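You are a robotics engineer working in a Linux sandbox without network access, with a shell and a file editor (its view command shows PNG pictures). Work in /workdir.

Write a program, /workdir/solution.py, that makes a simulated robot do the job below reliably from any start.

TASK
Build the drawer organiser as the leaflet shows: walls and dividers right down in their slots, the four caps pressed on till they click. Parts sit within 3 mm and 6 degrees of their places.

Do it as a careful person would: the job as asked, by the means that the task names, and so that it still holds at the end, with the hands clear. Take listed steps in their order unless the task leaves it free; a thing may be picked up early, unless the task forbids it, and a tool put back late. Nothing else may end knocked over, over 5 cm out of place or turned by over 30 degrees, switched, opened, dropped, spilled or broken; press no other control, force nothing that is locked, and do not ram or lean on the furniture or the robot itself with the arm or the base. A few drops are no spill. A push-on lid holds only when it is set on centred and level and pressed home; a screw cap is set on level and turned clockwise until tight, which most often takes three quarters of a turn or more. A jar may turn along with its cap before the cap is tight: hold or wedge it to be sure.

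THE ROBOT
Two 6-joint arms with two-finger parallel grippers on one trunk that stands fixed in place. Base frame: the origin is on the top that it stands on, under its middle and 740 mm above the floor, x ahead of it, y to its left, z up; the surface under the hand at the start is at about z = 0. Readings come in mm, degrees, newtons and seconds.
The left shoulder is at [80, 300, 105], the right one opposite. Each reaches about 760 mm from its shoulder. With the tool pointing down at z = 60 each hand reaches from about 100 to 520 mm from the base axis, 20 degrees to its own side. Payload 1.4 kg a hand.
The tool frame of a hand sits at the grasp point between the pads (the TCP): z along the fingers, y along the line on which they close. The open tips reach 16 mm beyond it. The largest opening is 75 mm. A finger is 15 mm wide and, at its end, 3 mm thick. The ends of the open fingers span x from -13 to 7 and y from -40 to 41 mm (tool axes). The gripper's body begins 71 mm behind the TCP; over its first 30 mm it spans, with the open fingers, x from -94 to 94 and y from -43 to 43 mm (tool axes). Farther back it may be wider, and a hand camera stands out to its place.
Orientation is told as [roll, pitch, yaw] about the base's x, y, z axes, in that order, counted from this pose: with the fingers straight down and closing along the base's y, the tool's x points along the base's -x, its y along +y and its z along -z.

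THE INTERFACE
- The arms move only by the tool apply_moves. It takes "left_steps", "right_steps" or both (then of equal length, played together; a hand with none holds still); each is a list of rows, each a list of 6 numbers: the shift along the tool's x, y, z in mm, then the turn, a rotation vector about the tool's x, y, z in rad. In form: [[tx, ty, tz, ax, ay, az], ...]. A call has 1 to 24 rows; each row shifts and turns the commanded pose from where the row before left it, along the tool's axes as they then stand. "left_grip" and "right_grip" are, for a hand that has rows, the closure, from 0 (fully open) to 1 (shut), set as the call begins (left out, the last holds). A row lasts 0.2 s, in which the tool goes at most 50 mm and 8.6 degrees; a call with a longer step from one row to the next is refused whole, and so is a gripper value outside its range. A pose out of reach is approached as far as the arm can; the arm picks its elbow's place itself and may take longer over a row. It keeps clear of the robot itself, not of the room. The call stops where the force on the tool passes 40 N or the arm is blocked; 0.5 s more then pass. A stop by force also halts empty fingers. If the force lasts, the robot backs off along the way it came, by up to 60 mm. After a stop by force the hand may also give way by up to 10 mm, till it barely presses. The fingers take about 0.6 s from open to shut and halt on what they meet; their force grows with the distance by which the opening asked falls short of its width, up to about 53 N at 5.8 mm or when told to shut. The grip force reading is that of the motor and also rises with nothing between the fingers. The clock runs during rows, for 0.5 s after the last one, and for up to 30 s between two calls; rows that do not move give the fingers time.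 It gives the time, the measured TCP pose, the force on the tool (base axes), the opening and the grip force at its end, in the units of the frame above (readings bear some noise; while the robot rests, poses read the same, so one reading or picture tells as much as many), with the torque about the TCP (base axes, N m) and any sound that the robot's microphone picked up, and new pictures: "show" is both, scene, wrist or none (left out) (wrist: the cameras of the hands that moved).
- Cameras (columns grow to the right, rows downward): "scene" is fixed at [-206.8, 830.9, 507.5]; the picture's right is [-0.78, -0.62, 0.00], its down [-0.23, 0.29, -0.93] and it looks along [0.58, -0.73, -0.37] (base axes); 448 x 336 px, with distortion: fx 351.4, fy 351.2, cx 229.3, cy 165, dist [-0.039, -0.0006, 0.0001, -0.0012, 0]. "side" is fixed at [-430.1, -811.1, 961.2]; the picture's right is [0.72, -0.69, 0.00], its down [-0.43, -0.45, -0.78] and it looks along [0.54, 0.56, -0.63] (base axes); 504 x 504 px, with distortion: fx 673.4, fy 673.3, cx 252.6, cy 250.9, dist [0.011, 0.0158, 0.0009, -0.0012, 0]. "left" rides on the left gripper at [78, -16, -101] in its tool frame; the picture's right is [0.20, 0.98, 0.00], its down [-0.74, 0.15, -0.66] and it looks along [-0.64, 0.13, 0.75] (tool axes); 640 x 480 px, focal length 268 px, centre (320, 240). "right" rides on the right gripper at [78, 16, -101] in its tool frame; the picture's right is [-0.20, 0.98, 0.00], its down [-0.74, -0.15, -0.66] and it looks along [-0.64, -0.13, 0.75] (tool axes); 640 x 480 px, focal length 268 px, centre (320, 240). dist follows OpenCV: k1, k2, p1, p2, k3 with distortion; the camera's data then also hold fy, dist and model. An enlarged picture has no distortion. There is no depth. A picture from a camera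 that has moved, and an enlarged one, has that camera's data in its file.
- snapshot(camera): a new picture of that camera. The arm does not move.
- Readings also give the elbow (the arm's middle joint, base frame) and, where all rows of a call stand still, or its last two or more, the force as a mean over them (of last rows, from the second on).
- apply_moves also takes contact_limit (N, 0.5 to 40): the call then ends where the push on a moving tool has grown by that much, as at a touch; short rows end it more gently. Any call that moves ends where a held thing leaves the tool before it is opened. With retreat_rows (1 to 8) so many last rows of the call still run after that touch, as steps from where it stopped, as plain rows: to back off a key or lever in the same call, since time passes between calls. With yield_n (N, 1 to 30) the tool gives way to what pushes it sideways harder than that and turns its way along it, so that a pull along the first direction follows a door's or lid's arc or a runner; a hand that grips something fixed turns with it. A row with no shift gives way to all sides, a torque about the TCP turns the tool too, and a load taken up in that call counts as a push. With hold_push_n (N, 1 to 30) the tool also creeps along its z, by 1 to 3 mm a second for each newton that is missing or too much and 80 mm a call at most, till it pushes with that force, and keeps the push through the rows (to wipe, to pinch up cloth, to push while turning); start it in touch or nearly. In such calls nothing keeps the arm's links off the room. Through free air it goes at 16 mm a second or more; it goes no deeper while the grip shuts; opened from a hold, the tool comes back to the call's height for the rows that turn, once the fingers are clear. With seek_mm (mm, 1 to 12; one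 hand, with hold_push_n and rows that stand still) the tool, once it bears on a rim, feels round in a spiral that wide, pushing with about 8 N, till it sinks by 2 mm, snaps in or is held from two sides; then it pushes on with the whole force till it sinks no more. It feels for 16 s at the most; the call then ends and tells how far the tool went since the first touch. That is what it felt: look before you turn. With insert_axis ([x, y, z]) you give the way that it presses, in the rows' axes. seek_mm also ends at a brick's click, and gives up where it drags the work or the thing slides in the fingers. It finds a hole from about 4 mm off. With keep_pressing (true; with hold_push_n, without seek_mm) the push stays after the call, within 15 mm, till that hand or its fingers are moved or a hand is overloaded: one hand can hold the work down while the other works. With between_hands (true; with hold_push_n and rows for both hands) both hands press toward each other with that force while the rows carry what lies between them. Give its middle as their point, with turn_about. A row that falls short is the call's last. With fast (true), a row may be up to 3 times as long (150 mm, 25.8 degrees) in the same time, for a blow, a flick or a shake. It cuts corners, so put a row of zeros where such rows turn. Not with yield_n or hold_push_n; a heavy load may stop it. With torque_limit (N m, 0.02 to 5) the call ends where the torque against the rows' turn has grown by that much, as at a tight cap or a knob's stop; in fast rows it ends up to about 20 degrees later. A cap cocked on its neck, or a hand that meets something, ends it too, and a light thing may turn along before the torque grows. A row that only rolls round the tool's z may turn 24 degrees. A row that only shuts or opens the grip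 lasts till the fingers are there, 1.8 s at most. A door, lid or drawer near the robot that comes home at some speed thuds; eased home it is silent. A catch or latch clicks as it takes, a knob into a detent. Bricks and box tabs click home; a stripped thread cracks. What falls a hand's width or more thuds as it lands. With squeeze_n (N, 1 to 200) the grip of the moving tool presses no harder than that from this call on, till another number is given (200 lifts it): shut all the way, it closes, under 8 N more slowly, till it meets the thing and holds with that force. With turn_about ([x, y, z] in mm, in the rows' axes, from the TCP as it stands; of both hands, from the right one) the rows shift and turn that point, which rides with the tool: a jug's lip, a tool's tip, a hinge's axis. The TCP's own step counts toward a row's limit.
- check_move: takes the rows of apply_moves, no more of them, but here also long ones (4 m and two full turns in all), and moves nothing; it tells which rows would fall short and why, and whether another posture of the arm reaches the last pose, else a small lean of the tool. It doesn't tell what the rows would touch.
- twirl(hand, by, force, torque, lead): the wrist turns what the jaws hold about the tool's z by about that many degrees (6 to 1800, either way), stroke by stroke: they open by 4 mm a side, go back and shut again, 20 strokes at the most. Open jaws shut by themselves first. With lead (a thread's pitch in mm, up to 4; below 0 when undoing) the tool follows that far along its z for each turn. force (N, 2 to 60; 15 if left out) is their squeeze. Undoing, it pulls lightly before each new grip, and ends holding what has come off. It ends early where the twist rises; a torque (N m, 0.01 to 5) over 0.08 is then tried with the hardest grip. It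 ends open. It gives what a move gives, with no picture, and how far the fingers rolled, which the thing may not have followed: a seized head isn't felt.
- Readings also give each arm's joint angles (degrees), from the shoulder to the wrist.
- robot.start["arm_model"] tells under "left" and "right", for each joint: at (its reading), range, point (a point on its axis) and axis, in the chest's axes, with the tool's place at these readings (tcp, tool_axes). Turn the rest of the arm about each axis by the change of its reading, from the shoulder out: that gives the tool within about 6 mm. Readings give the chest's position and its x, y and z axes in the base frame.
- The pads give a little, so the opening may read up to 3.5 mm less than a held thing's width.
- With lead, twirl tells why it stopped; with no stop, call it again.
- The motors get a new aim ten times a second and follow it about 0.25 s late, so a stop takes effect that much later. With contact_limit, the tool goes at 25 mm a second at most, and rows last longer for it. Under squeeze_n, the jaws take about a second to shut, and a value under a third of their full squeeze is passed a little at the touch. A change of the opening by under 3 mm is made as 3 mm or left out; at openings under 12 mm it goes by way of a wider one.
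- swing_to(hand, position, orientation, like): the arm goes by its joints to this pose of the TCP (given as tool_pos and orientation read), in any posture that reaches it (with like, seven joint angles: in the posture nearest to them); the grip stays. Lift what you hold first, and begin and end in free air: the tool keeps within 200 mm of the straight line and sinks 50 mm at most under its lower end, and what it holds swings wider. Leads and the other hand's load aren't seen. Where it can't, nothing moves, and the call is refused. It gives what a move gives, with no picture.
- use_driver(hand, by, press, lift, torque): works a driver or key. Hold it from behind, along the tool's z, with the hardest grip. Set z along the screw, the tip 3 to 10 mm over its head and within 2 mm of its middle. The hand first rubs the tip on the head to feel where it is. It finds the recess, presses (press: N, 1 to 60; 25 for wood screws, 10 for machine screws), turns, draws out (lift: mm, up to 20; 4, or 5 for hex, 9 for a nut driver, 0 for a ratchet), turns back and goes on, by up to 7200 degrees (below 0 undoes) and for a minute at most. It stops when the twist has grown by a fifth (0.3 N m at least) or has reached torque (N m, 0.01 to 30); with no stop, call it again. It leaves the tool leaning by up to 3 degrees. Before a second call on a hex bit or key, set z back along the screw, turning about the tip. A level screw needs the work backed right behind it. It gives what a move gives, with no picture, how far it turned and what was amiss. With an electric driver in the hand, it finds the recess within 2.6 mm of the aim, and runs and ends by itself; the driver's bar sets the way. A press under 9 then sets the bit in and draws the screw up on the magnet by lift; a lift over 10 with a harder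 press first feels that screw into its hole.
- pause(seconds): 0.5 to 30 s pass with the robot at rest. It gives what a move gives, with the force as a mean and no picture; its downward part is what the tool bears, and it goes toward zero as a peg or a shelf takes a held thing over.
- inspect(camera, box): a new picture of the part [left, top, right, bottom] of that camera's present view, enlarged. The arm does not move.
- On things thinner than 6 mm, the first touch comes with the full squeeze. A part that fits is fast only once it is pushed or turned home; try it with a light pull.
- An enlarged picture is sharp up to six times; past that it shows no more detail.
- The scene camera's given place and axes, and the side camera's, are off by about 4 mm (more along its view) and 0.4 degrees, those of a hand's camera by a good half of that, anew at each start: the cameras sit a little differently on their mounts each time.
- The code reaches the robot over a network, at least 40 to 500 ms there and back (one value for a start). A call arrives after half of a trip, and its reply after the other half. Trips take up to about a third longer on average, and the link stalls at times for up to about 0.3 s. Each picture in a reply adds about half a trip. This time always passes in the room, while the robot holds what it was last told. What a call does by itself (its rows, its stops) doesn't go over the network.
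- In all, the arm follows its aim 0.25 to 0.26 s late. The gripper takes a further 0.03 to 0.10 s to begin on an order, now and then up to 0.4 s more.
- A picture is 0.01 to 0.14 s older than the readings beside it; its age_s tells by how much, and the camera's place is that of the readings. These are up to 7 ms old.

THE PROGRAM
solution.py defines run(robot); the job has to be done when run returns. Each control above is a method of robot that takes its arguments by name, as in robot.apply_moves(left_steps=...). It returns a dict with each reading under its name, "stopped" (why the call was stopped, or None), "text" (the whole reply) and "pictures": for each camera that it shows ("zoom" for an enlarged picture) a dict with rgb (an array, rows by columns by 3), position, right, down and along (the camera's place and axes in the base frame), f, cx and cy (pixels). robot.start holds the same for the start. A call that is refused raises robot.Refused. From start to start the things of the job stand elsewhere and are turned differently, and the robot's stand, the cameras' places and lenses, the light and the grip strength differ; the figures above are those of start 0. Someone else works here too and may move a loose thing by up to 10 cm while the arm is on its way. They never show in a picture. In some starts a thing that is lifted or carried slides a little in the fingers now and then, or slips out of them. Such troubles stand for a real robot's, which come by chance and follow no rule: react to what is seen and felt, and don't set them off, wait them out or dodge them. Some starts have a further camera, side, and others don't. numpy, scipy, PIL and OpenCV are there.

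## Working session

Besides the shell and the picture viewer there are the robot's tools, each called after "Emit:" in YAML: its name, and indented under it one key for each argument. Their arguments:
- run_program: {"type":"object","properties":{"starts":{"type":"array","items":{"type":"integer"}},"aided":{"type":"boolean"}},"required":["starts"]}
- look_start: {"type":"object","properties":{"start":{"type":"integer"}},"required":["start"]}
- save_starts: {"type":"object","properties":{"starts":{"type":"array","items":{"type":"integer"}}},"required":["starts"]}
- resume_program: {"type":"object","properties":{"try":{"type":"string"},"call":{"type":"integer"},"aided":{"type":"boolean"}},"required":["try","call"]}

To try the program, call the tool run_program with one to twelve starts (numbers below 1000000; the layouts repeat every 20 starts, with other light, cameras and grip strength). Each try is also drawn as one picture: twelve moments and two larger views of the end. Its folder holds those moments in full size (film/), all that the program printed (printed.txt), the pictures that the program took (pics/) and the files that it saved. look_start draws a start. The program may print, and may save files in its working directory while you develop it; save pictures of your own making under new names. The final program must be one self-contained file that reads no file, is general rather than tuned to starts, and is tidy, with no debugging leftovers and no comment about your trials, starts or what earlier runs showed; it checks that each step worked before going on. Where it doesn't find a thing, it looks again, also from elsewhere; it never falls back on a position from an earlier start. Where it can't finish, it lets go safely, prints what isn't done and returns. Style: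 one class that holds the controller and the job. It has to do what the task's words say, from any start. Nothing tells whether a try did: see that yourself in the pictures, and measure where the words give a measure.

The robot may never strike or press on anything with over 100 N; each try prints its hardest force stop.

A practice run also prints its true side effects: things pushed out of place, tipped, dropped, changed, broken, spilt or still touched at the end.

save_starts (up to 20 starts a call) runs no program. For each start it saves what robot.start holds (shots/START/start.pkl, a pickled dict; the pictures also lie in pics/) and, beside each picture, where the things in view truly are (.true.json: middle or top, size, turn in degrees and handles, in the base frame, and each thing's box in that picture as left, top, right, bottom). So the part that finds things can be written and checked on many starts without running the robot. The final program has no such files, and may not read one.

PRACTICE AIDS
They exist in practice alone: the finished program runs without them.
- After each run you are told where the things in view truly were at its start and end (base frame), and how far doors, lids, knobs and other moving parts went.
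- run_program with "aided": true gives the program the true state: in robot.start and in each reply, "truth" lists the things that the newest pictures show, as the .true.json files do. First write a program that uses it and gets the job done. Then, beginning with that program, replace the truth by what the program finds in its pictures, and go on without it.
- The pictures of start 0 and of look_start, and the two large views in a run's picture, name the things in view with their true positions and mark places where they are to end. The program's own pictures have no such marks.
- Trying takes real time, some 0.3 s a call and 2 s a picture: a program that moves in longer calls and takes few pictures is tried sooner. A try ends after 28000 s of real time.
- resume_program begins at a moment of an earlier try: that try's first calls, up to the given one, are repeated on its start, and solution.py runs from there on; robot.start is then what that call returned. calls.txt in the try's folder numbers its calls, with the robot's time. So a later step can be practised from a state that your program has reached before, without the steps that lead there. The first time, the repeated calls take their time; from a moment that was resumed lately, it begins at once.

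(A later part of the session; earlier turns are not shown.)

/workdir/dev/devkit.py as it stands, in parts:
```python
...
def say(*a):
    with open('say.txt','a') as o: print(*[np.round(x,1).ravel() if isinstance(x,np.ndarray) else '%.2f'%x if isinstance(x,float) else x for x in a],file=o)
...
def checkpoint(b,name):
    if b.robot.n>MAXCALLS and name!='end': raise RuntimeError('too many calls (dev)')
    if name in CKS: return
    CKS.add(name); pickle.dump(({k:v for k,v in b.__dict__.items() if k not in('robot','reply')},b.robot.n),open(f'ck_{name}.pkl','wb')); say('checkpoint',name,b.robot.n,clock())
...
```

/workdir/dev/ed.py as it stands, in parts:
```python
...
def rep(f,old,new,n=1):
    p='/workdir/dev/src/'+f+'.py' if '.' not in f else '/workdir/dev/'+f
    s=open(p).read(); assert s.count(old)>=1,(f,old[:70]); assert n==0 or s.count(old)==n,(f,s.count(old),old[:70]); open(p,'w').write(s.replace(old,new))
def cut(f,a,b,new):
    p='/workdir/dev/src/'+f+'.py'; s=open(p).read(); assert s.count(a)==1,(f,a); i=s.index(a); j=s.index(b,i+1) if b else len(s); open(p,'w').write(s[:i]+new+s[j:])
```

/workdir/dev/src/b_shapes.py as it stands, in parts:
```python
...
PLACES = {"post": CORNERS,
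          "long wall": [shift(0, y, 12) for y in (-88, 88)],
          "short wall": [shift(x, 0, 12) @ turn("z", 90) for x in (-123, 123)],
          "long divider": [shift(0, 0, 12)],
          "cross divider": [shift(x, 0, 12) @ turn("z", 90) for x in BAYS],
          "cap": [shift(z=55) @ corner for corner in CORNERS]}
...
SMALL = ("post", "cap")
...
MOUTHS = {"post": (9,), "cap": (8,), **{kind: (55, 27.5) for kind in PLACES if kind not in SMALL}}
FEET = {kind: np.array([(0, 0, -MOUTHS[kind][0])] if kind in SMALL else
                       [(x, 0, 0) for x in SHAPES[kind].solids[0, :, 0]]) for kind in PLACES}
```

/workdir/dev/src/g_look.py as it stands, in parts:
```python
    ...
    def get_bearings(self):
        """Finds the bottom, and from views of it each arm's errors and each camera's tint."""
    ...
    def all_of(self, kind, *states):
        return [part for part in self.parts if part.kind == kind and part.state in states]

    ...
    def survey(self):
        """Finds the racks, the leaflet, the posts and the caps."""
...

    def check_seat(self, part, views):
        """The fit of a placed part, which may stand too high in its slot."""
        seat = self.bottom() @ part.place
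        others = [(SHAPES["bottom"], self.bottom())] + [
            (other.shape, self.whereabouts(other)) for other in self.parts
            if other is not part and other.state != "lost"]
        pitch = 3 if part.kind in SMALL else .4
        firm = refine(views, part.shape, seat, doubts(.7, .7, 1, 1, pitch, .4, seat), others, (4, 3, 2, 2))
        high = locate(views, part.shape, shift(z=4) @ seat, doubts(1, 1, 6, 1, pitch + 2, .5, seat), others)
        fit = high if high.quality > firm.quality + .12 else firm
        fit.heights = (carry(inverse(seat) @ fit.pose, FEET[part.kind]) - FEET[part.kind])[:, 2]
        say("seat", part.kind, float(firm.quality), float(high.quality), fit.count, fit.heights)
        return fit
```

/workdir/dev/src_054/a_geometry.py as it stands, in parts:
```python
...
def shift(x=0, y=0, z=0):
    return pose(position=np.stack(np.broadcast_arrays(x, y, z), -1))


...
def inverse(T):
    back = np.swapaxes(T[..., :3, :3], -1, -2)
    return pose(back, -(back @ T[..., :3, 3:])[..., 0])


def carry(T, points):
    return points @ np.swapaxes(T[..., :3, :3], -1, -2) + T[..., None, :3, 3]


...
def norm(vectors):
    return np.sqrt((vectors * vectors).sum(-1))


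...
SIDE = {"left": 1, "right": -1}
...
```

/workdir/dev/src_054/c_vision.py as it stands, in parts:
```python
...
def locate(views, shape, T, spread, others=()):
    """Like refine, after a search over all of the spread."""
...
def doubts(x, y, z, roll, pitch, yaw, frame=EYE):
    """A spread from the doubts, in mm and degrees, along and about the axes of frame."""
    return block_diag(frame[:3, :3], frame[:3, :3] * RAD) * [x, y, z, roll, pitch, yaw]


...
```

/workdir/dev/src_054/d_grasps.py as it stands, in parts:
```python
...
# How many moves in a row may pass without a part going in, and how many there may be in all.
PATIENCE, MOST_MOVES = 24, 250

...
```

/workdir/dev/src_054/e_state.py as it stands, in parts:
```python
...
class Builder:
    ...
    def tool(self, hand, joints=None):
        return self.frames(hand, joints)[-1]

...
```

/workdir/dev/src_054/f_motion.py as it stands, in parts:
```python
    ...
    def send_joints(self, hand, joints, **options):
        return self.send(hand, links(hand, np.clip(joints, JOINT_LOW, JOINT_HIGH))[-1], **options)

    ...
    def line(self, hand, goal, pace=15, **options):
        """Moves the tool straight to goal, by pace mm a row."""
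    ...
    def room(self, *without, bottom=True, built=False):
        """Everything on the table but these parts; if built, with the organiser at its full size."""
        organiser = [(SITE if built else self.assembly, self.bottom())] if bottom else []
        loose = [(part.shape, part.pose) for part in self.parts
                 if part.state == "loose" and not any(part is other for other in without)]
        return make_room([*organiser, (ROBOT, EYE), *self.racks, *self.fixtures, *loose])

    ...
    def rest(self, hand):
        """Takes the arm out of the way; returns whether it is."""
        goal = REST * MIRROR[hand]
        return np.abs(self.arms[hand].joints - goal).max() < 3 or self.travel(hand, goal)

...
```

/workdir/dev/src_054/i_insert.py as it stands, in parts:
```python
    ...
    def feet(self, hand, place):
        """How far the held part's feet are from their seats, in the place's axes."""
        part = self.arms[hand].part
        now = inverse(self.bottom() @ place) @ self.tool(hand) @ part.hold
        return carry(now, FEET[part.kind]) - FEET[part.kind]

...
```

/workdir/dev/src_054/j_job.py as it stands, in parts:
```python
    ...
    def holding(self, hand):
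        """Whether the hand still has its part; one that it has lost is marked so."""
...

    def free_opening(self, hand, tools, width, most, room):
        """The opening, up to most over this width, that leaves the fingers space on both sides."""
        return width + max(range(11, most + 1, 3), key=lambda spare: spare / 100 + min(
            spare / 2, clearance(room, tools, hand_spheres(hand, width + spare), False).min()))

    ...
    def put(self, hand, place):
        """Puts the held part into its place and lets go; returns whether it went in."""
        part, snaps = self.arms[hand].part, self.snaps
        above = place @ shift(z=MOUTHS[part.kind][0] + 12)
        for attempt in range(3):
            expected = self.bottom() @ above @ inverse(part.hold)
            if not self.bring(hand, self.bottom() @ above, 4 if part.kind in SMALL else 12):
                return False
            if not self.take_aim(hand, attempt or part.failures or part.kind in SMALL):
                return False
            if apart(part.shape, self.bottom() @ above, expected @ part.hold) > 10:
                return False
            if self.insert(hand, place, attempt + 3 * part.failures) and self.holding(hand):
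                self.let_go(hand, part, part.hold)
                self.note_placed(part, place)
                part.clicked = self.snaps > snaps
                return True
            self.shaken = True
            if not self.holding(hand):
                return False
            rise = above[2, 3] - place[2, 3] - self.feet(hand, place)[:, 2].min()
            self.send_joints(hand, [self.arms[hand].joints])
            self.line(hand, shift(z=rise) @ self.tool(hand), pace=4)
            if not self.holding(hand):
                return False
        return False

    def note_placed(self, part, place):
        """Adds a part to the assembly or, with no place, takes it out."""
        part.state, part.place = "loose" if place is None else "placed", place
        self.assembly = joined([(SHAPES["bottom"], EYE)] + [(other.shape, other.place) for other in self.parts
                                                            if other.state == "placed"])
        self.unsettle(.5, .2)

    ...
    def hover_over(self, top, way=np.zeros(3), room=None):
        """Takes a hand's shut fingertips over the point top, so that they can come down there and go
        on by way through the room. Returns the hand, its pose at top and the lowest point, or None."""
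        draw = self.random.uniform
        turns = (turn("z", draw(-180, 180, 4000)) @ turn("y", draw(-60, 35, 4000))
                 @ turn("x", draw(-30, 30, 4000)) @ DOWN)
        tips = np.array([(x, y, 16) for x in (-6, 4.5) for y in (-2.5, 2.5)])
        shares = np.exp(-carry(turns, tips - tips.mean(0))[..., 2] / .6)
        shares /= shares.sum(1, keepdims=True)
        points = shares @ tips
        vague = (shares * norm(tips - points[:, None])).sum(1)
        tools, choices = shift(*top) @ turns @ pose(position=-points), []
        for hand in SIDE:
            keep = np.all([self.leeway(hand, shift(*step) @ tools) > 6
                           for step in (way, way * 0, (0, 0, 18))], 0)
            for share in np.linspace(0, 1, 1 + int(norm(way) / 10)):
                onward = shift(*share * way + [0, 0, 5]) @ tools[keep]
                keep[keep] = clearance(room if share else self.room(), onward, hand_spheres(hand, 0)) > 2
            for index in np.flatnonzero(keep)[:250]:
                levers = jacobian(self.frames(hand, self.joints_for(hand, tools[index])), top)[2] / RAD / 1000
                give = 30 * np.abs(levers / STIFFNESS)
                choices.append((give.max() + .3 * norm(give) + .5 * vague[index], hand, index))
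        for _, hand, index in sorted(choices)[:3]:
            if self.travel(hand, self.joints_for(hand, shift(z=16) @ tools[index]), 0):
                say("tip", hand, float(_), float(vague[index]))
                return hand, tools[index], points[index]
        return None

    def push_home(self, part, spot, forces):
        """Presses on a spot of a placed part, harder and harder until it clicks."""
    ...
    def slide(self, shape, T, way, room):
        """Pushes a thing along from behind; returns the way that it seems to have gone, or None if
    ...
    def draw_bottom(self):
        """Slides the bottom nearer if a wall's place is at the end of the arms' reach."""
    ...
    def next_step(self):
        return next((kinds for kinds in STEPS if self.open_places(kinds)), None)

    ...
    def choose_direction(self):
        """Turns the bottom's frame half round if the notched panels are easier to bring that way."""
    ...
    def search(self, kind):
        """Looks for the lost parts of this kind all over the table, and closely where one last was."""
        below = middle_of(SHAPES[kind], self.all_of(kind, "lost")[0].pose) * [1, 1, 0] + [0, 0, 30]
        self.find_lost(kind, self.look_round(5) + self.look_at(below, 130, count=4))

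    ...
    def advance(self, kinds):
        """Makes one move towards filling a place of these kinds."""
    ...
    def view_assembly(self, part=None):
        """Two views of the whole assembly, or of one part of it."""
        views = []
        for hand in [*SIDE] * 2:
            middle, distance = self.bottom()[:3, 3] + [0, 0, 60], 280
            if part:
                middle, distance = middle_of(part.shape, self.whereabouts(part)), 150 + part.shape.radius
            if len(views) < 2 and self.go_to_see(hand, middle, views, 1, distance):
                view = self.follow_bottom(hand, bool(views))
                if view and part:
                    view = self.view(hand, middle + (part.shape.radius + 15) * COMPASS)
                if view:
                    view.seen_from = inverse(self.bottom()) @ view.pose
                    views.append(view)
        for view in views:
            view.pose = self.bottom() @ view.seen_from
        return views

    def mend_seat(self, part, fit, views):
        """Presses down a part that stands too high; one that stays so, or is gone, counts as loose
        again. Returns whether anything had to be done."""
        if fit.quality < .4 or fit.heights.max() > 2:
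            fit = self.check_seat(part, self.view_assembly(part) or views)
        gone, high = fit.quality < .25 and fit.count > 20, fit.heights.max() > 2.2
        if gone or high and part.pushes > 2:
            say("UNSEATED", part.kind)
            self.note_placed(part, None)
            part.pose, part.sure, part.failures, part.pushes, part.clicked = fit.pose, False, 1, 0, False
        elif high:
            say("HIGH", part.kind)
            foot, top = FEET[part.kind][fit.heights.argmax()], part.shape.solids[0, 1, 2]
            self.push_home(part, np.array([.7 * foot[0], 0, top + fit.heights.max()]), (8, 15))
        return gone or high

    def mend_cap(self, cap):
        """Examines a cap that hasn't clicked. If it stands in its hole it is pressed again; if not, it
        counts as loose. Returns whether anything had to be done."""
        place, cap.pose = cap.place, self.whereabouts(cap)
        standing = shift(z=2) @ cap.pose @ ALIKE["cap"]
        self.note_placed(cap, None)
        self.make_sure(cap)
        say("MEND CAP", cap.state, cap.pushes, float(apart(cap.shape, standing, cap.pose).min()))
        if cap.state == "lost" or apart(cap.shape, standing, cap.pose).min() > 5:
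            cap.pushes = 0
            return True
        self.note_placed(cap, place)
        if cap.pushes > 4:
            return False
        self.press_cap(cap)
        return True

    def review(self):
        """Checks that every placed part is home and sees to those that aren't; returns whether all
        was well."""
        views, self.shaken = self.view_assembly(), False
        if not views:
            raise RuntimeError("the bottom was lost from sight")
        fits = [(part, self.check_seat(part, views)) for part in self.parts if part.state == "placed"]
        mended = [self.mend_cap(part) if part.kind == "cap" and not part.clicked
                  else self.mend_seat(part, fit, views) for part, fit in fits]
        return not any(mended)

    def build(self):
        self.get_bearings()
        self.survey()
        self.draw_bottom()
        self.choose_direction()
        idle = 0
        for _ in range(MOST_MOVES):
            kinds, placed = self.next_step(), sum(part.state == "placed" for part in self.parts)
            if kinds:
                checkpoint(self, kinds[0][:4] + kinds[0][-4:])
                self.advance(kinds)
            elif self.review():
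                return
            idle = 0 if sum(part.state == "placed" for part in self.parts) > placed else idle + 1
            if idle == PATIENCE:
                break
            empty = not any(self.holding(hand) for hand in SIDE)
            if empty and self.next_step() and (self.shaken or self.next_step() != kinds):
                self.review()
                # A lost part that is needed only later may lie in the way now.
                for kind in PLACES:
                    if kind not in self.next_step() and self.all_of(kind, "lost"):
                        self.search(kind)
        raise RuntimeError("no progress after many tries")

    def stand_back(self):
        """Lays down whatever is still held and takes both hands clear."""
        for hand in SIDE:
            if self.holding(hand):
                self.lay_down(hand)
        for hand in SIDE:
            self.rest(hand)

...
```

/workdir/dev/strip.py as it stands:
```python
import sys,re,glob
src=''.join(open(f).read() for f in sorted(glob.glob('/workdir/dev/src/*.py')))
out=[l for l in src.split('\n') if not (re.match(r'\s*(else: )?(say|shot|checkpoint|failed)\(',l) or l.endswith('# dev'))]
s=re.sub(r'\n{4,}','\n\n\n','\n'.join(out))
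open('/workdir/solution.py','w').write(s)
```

```bash
cd /workdir/dev; rm -rf src_055; cp -r src src_055; python3 - <<'EOF'
from ed import rep, cut
rep('g_look','''    def check_seat(self, part, views):
        """The fit of a placed part, which may stand too high in its slot."""''','''    def check_seat(self, part, views, lead):
        """The fit of a placed part; it is taken to stand too high if that fits better by lead."""''')
rep('g_look','''        pitch = 3 if part.kind in SMALL else .4
''','''        aside, pitch = (2.5, 3) if part.kind in SMALL else (1, .4)
''')
rep('g_look','''        high = locate(views, part.shape, shift(z=4) @ seat, doubts(1, 1, 6, 1, pitch + 2, .5, seat), others)
        fit = high if high.quality > firm.quality + .12 else firm
        fit.heights = (carry(inverse(seat) @ fit.pose, FEET[part.kind]) - FEET[part.kind])[:, 2]
        say("seat", part.kind, float(firm.quality), float(high.quality), fit.count, fit.heights)
''','''        high = locate(views, part.shape, shift(z=4) @ seat,
                      doubts(aside, aside, 6, max(1, pitch), pitch + 2, max(.5, pitch), seat), others)
        fit = high if high.quality > firm.quality + lead else firm
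        fit.misses = carry(fit.pose, FEET[part.kind]) - carry(seat, FEET[part.kind])
        fit.height = fit.misses[:, 2].max()
        say("seat", part.kind, float(firm.quality), float(high.quality), fit.count, fit.misses)
''')
cut('j_job','    def mend_seat(self, part, fit, views):','    def mend_cap(','''    def mend_seat(self, part, fit, views):
        """Presses down a part that stands too high, or slides a post over its hole. One that stays so,
        or is gone, counts as loose again. Returns whether anything had to be done."""
        if fit.quality < .4 or fit.height > 2:
            fit = self.check_seat(part, self.view_assembly(part) or views, .12)
        gone, high = fit.quality < .25 and fit.count > 20, fit.height > 2.2
        back = -fit.misses[0] * [1, 1, 0]
        if gone or high and part.pushes > 4:
            say("UNSEATED", part.kind)
            self.note_placed(part, None)
            part.pose, part.sure, part.failures, part.pushes, part.clicked = fit.pose, False, 1, 0, False
        elif high and part.kind == "post" and norm(back) > 1.5 and part.pushes % 3 != 1:
            say("BESIDE", part.kind, back)
            part.pushes += 1
            self.slide(part.shape, shift(z=8) @ fit.pose, back * (1 + 3 / norm(back)), self.room(bottom=False))
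        elif high:
            say("HIGH", part.kind)
            foot, top = FEET[part.kind][fit.misses[:, 2].argmax()], part.shape.solids[0, 1, 2]
            self.push_home(part, np.array([.7 * foot[0], 0, top + fit.height]), (8, 15))
        return gone or high

''')
cut('j_job','    def review(self):','    def stand_back(','''    def review(self):
        """Checks that every placed part is home and sees to those that aren't; returns whether all
        was well."""
        for hand in SIDE:
            if self.holding(hand):
                self.rest(hand)
        views = self.view_assembly()
        if not views:
            raise RuntimeError("the bottom was lost from sight")
        fits = [(part, self.check_seat(part, views, .04)) for part in self.parts if part.state == "placed"]
        self.shaken = any([self.mend_cap(part) if part.kind == "cap" and not part.clicked
                           else self.mend_seat(part, fit, views) for part, fit in fits])
        return not self.shaken

    def build(self):
        self.get_bearings()
        self.survey()
        self.draw_bottom()
        self.choose_direction()
        idle = 0
        for _ in range(MOST_MOVES):
            kinds, placed = self.next_step(), sum(part.state == "placed" for part in self.parts)
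            if kinds and not self.shaken:
                checkpoint(self, kinds[0][:4] + kinds[0][-4:])
                self.advance(kinds)
                self.shaken |= self.next_step() != kinds
            elif self.review():
                if not kinds:
                    return
                # A lost part that is needed only later may lie in the way now.
                for kind in PLACES:
                    if kind not in kinds and self.all_of(kind, "lost"):
                        self.search(kind)
            idle = 0 if sum(part.state == "placed" for part in self.parts) > placed else idle + 1
            if idle == PATIENCE:
                break
        raise RuntimeError("no progress after many tries")

''')
rep('j_job','''        for hand in [*SIDE] * 2:
            middle, distance''','''        for hand in self.empty_hands() * 3:
            middle, distance''')
rep('j_job','''        for hand in SIDE:
            keep = np.all([self.leeway''','''        for hand in self.empty_hands():
            keep = np.all([self.leeway''')
rep('j_job','''    def free_opening(self''','''    def empty_hands(self):
        return [hand for hand, arm in self.arms.items() if not arm.part]

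    def free_opening(self''')
rep('j_job','''            rise = above[2, 3] - place[2, 3] - self.feet(hand, place)[:, 2].min()
            self.send_joints(hand, [self.arms[hand].joints])
            self.line(hand, shift(z=rise) @ self.tool(hand), pace=4)
            if not self.holding(hand):
                return False
''','''            depth = MOUTHS[part.kind][0] - self.feet(hand, place)[:, 2].min()
            self.send_joints(hand, [self.arms[hand].joints])
            self.line(hand, shift(z=depth + 12) @ self.tool(hand), pace=4)
            # A panel that is drawn out again may take a post or wall along.
            if depth > 3.5 and part.kind not in SMALL and not self.review() or not self.holding(hand):
                return False
''')
rep('d_grasps','PATIENCE, MOST_MOVES = 24, 250','PATIENCE, MOST_MOVES = 30, 320')
EOF
grep -n "heights" src/*.py; sed -n '/def slide/,/def grip_costs/p' src/j_job.py
```

```text
src/b_shapes.py:198:# The heights over its seat at which a part has to find a mouth, and its lowest points.
src/c_z_find.py:80:    heights = (8, 16, 26, 38, 50) if kind == "post" else (5, 12, 18, 24)
src/c_z_find.py:81:    grid = np.float32(np.stack(np.meshgrid(*(np.arange(*ends, 5) for ends in TABLE.T), heights), -1))
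src/d_grasps.py:107:        heights, wanted = ((12, 22, 32, 42), 230) if kind == "post" else (np.arange(0, 10, 1.5), 110)
src/d_grasps.py:109:        families = [(turn("z", (0, 90, 180, 270)), product([0], heights), range(-180, 180, 10), wanted),
    def slide(self, shape, T, way, room):
        """Pushes a thing along from behind; returns the way that it seems to have gone, or None if
        no hand could get at it."""
        middle, ahead = middle_of(shape, T), way / norm(way)
        middle[2] = min(middle[2], carry(T, shape.points)[:, 2].min() + 8)
        behind = middle - np.outer(np.arange(220), ahead)
        gaps = gaps_at(make_room([(shape, T)]), behind)
        touch, start = (behind[np.flatnonzero(gaps < gap).max(initial=0)] for gap in (3, 13))
        reach = self.hover_over(start - [0, 0, 3], touch - start + way, room)
        if reach is None:
            return None
        hand, goal, point = reach[0], shift(z=3) @ reach[1], reach[2][None]
        length, asked, gone = norm(touch - start + way), 0, 0
        if self.line(hand, goal, pace=5):
            self.settle(hand, goal, point, 2, 1)
            # The harder the thing resists, the farther the fingers trail their command.
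            while gone < length - 3 and asked - gone < 14 + shape.radius / 7:
                asked += min(18, length - gone)
                if not self.line(hand, shift(*asked * ahead) @ goal, pace=4):
                    break
                gone = self.miss(hand, goal, point)[0] @ ahead
        say("NUDGE", shape.radius, way, float(length), float(asked), float(gone))
        self.line(hand, shift(*-6 * ahead + [0, 0, STAND_OFF]) @ self.tool(hand), pace=6)
        return ahead * max(norm(way) - length + gone, 0)

    def grip_costs(self, part, poses, room):
```

```bash
cd /workdir/dev; ls; wc -l src/*; cat build.sh
```

```text
base0.py
build.sh
cal1.pkl
cal1.py
cal2.py
cal3.pkl
cal3.py
cal4.py
capf2.pkl
capf2.py
capf3.pkl
capf3.py
capfeat.pkl
capfeat.py
capidx.pkl
caplab.pkl
caplab.py
capone.py
capre.pkl
capre.py
capset.py
capshow.py
capshow2.py
capshow3.py
ck.py
d4.py
d5.py
dbg.py
devkit.py
drops.py
ed.py
end_048.png
end_052.png
end_054.png
endviews.py
endviews2.py
ev.py
ev2.py
ev3.py
ev4.py
ex1.py
ex1run.py
ex2run.py
ex3.py
ex4.py
ex5.py
ex6.py
ex7.py
feas.py
final_039.py
final_048.py
final_052.py
final_054.py
fl.sh
inject.py
inject2.py
inject3.py
ins.py
kin.py
lagf.py
last.py
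lim.py
lint.py
m.png
m2.png
main.py
mkres.sh
mock.py
mockall.sh
mon.sh
mont.png
mont.py
mont2.py
mont3.py
mont_a.png
off.py
p399.pkl
p399.py
p399b.pkl
p399b.py
p399c.pkl
p399c.py
p399d.py
p399e.py
pk.py
plot.py
poste.pkl
poste.py
poste2.py
poste_old.pkl
posth.pkl
posth.py
posth2.pkl
posth2.py
postidx.pkl
postset.py
q.py
res.py
rs.sh
sc.py
src
src_036
src_037
src_038
src_041
src_043
src_046
src_048
src_051
src_052
src_053
src_054
src_055
strip.py
summ.py
surv.py
sy.py
t.py
t2.py
t3.py
top.py
vis.py
wl.pkl
wl.py
wl2.py
   159 src/a_geometry.py
   201 src/b_shapes.py
   243 src/c_vision.py
   242 src/c_z_find.py
   193 src/d_grasps.py
   163 src/e_state.py
   199 src/f_motion.py
   349 src/g_look.py
   143 src/h_plan.py
    69 src/i_insert.py
   584 src/j_job.py
  2545 total
#!/bin/bash
# build.sh [extra files appended after devkit]; without arguments: the final program
cd /workdir/dev
if [ $# = 0 ]; then python3 strip.py; else cat src/*.py devkit.py "$@" > ../solution.py; fi
python3 -m py_compile ../solution.py && wc -l ../solution.py
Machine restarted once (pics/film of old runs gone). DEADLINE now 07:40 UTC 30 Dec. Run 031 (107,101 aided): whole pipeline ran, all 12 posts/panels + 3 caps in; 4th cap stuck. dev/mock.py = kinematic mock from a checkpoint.
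Run 032: 'blocked' stop at ~12deg joint lag (=30-33 N at far reach); hold_push gives 12 N sideways (avoid). Fast ramp overshoots the block. Cap in-hand fit on goldness alone gives false 15deg slides (pale top face) -> add creases + real image; use OTHER hand as witness camera. Real time ~1.6 s/call.
Run 034 (resume 031_start101@458): witness + creased cap model -> 4 caps first try. Resume replay is SLOW (20 min for 458 calls) - prefer fresh runs. dev/sy.py RUN [from to] [-v] = condensed say.txt; mkres.sh RUN CK builds a resume.
Replaced drag by nudge (side push with shut tips); dev/top.py CK = top view of a checkpoint's world.
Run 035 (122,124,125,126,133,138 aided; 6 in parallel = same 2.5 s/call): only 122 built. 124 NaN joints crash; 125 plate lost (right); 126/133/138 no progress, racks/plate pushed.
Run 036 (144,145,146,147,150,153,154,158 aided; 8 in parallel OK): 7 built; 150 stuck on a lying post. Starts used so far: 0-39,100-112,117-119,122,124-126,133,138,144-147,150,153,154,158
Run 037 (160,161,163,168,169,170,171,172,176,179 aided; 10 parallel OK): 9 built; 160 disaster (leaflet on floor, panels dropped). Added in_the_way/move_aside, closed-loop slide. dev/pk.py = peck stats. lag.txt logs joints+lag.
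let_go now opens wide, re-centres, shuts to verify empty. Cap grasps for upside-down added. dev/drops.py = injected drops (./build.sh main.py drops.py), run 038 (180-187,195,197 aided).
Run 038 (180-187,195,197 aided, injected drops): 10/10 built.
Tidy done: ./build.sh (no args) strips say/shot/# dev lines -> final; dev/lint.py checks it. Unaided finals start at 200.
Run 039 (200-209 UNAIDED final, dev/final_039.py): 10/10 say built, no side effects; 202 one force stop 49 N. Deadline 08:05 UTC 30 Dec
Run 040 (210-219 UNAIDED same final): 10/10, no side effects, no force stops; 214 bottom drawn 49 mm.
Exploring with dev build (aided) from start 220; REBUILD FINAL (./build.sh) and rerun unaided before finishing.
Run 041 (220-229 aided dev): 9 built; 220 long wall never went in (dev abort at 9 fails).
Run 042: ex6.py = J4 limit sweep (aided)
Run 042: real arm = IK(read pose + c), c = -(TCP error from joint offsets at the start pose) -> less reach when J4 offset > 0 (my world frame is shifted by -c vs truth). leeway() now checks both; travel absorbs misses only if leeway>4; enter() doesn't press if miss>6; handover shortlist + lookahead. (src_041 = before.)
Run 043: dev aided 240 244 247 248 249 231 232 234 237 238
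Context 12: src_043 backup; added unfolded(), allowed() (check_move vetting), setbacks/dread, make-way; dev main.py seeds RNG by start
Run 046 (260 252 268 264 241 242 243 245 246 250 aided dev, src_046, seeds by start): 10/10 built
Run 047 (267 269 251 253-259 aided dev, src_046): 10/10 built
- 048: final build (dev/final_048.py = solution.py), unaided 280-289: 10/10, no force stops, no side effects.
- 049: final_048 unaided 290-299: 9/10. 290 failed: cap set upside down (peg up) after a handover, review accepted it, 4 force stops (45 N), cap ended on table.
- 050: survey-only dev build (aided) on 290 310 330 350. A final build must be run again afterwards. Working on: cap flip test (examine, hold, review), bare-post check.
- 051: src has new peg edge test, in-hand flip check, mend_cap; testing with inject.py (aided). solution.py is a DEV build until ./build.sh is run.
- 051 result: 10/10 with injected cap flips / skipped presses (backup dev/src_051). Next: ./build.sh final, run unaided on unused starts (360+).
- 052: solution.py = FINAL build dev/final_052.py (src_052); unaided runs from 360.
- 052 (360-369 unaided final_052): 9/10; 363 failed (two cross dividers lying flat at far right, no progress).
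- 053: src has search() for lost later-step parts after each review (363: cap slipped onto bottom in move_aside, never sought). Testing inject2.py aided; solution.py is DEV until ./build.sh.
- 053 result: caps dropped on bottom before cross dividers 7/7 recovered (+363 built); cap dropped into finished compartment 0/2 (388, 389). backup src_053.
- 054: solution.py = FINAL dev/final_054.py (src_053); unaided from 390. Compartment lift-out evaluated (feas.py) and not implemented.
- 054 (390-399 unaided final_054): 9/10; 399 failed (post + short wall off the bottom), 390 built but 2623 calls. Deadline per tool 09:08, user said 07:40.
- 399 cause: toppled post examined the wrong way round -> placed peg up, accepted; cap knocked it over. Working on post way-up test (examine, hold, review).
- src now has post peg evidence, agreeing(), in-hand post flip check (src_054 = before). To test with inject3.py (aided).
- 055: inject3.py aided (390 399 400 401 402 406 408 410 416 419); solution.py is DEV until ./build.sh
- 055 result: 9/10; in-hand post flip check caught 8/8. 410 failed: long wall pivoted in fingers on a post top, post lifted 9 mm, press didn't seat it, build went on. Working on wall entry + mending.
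```

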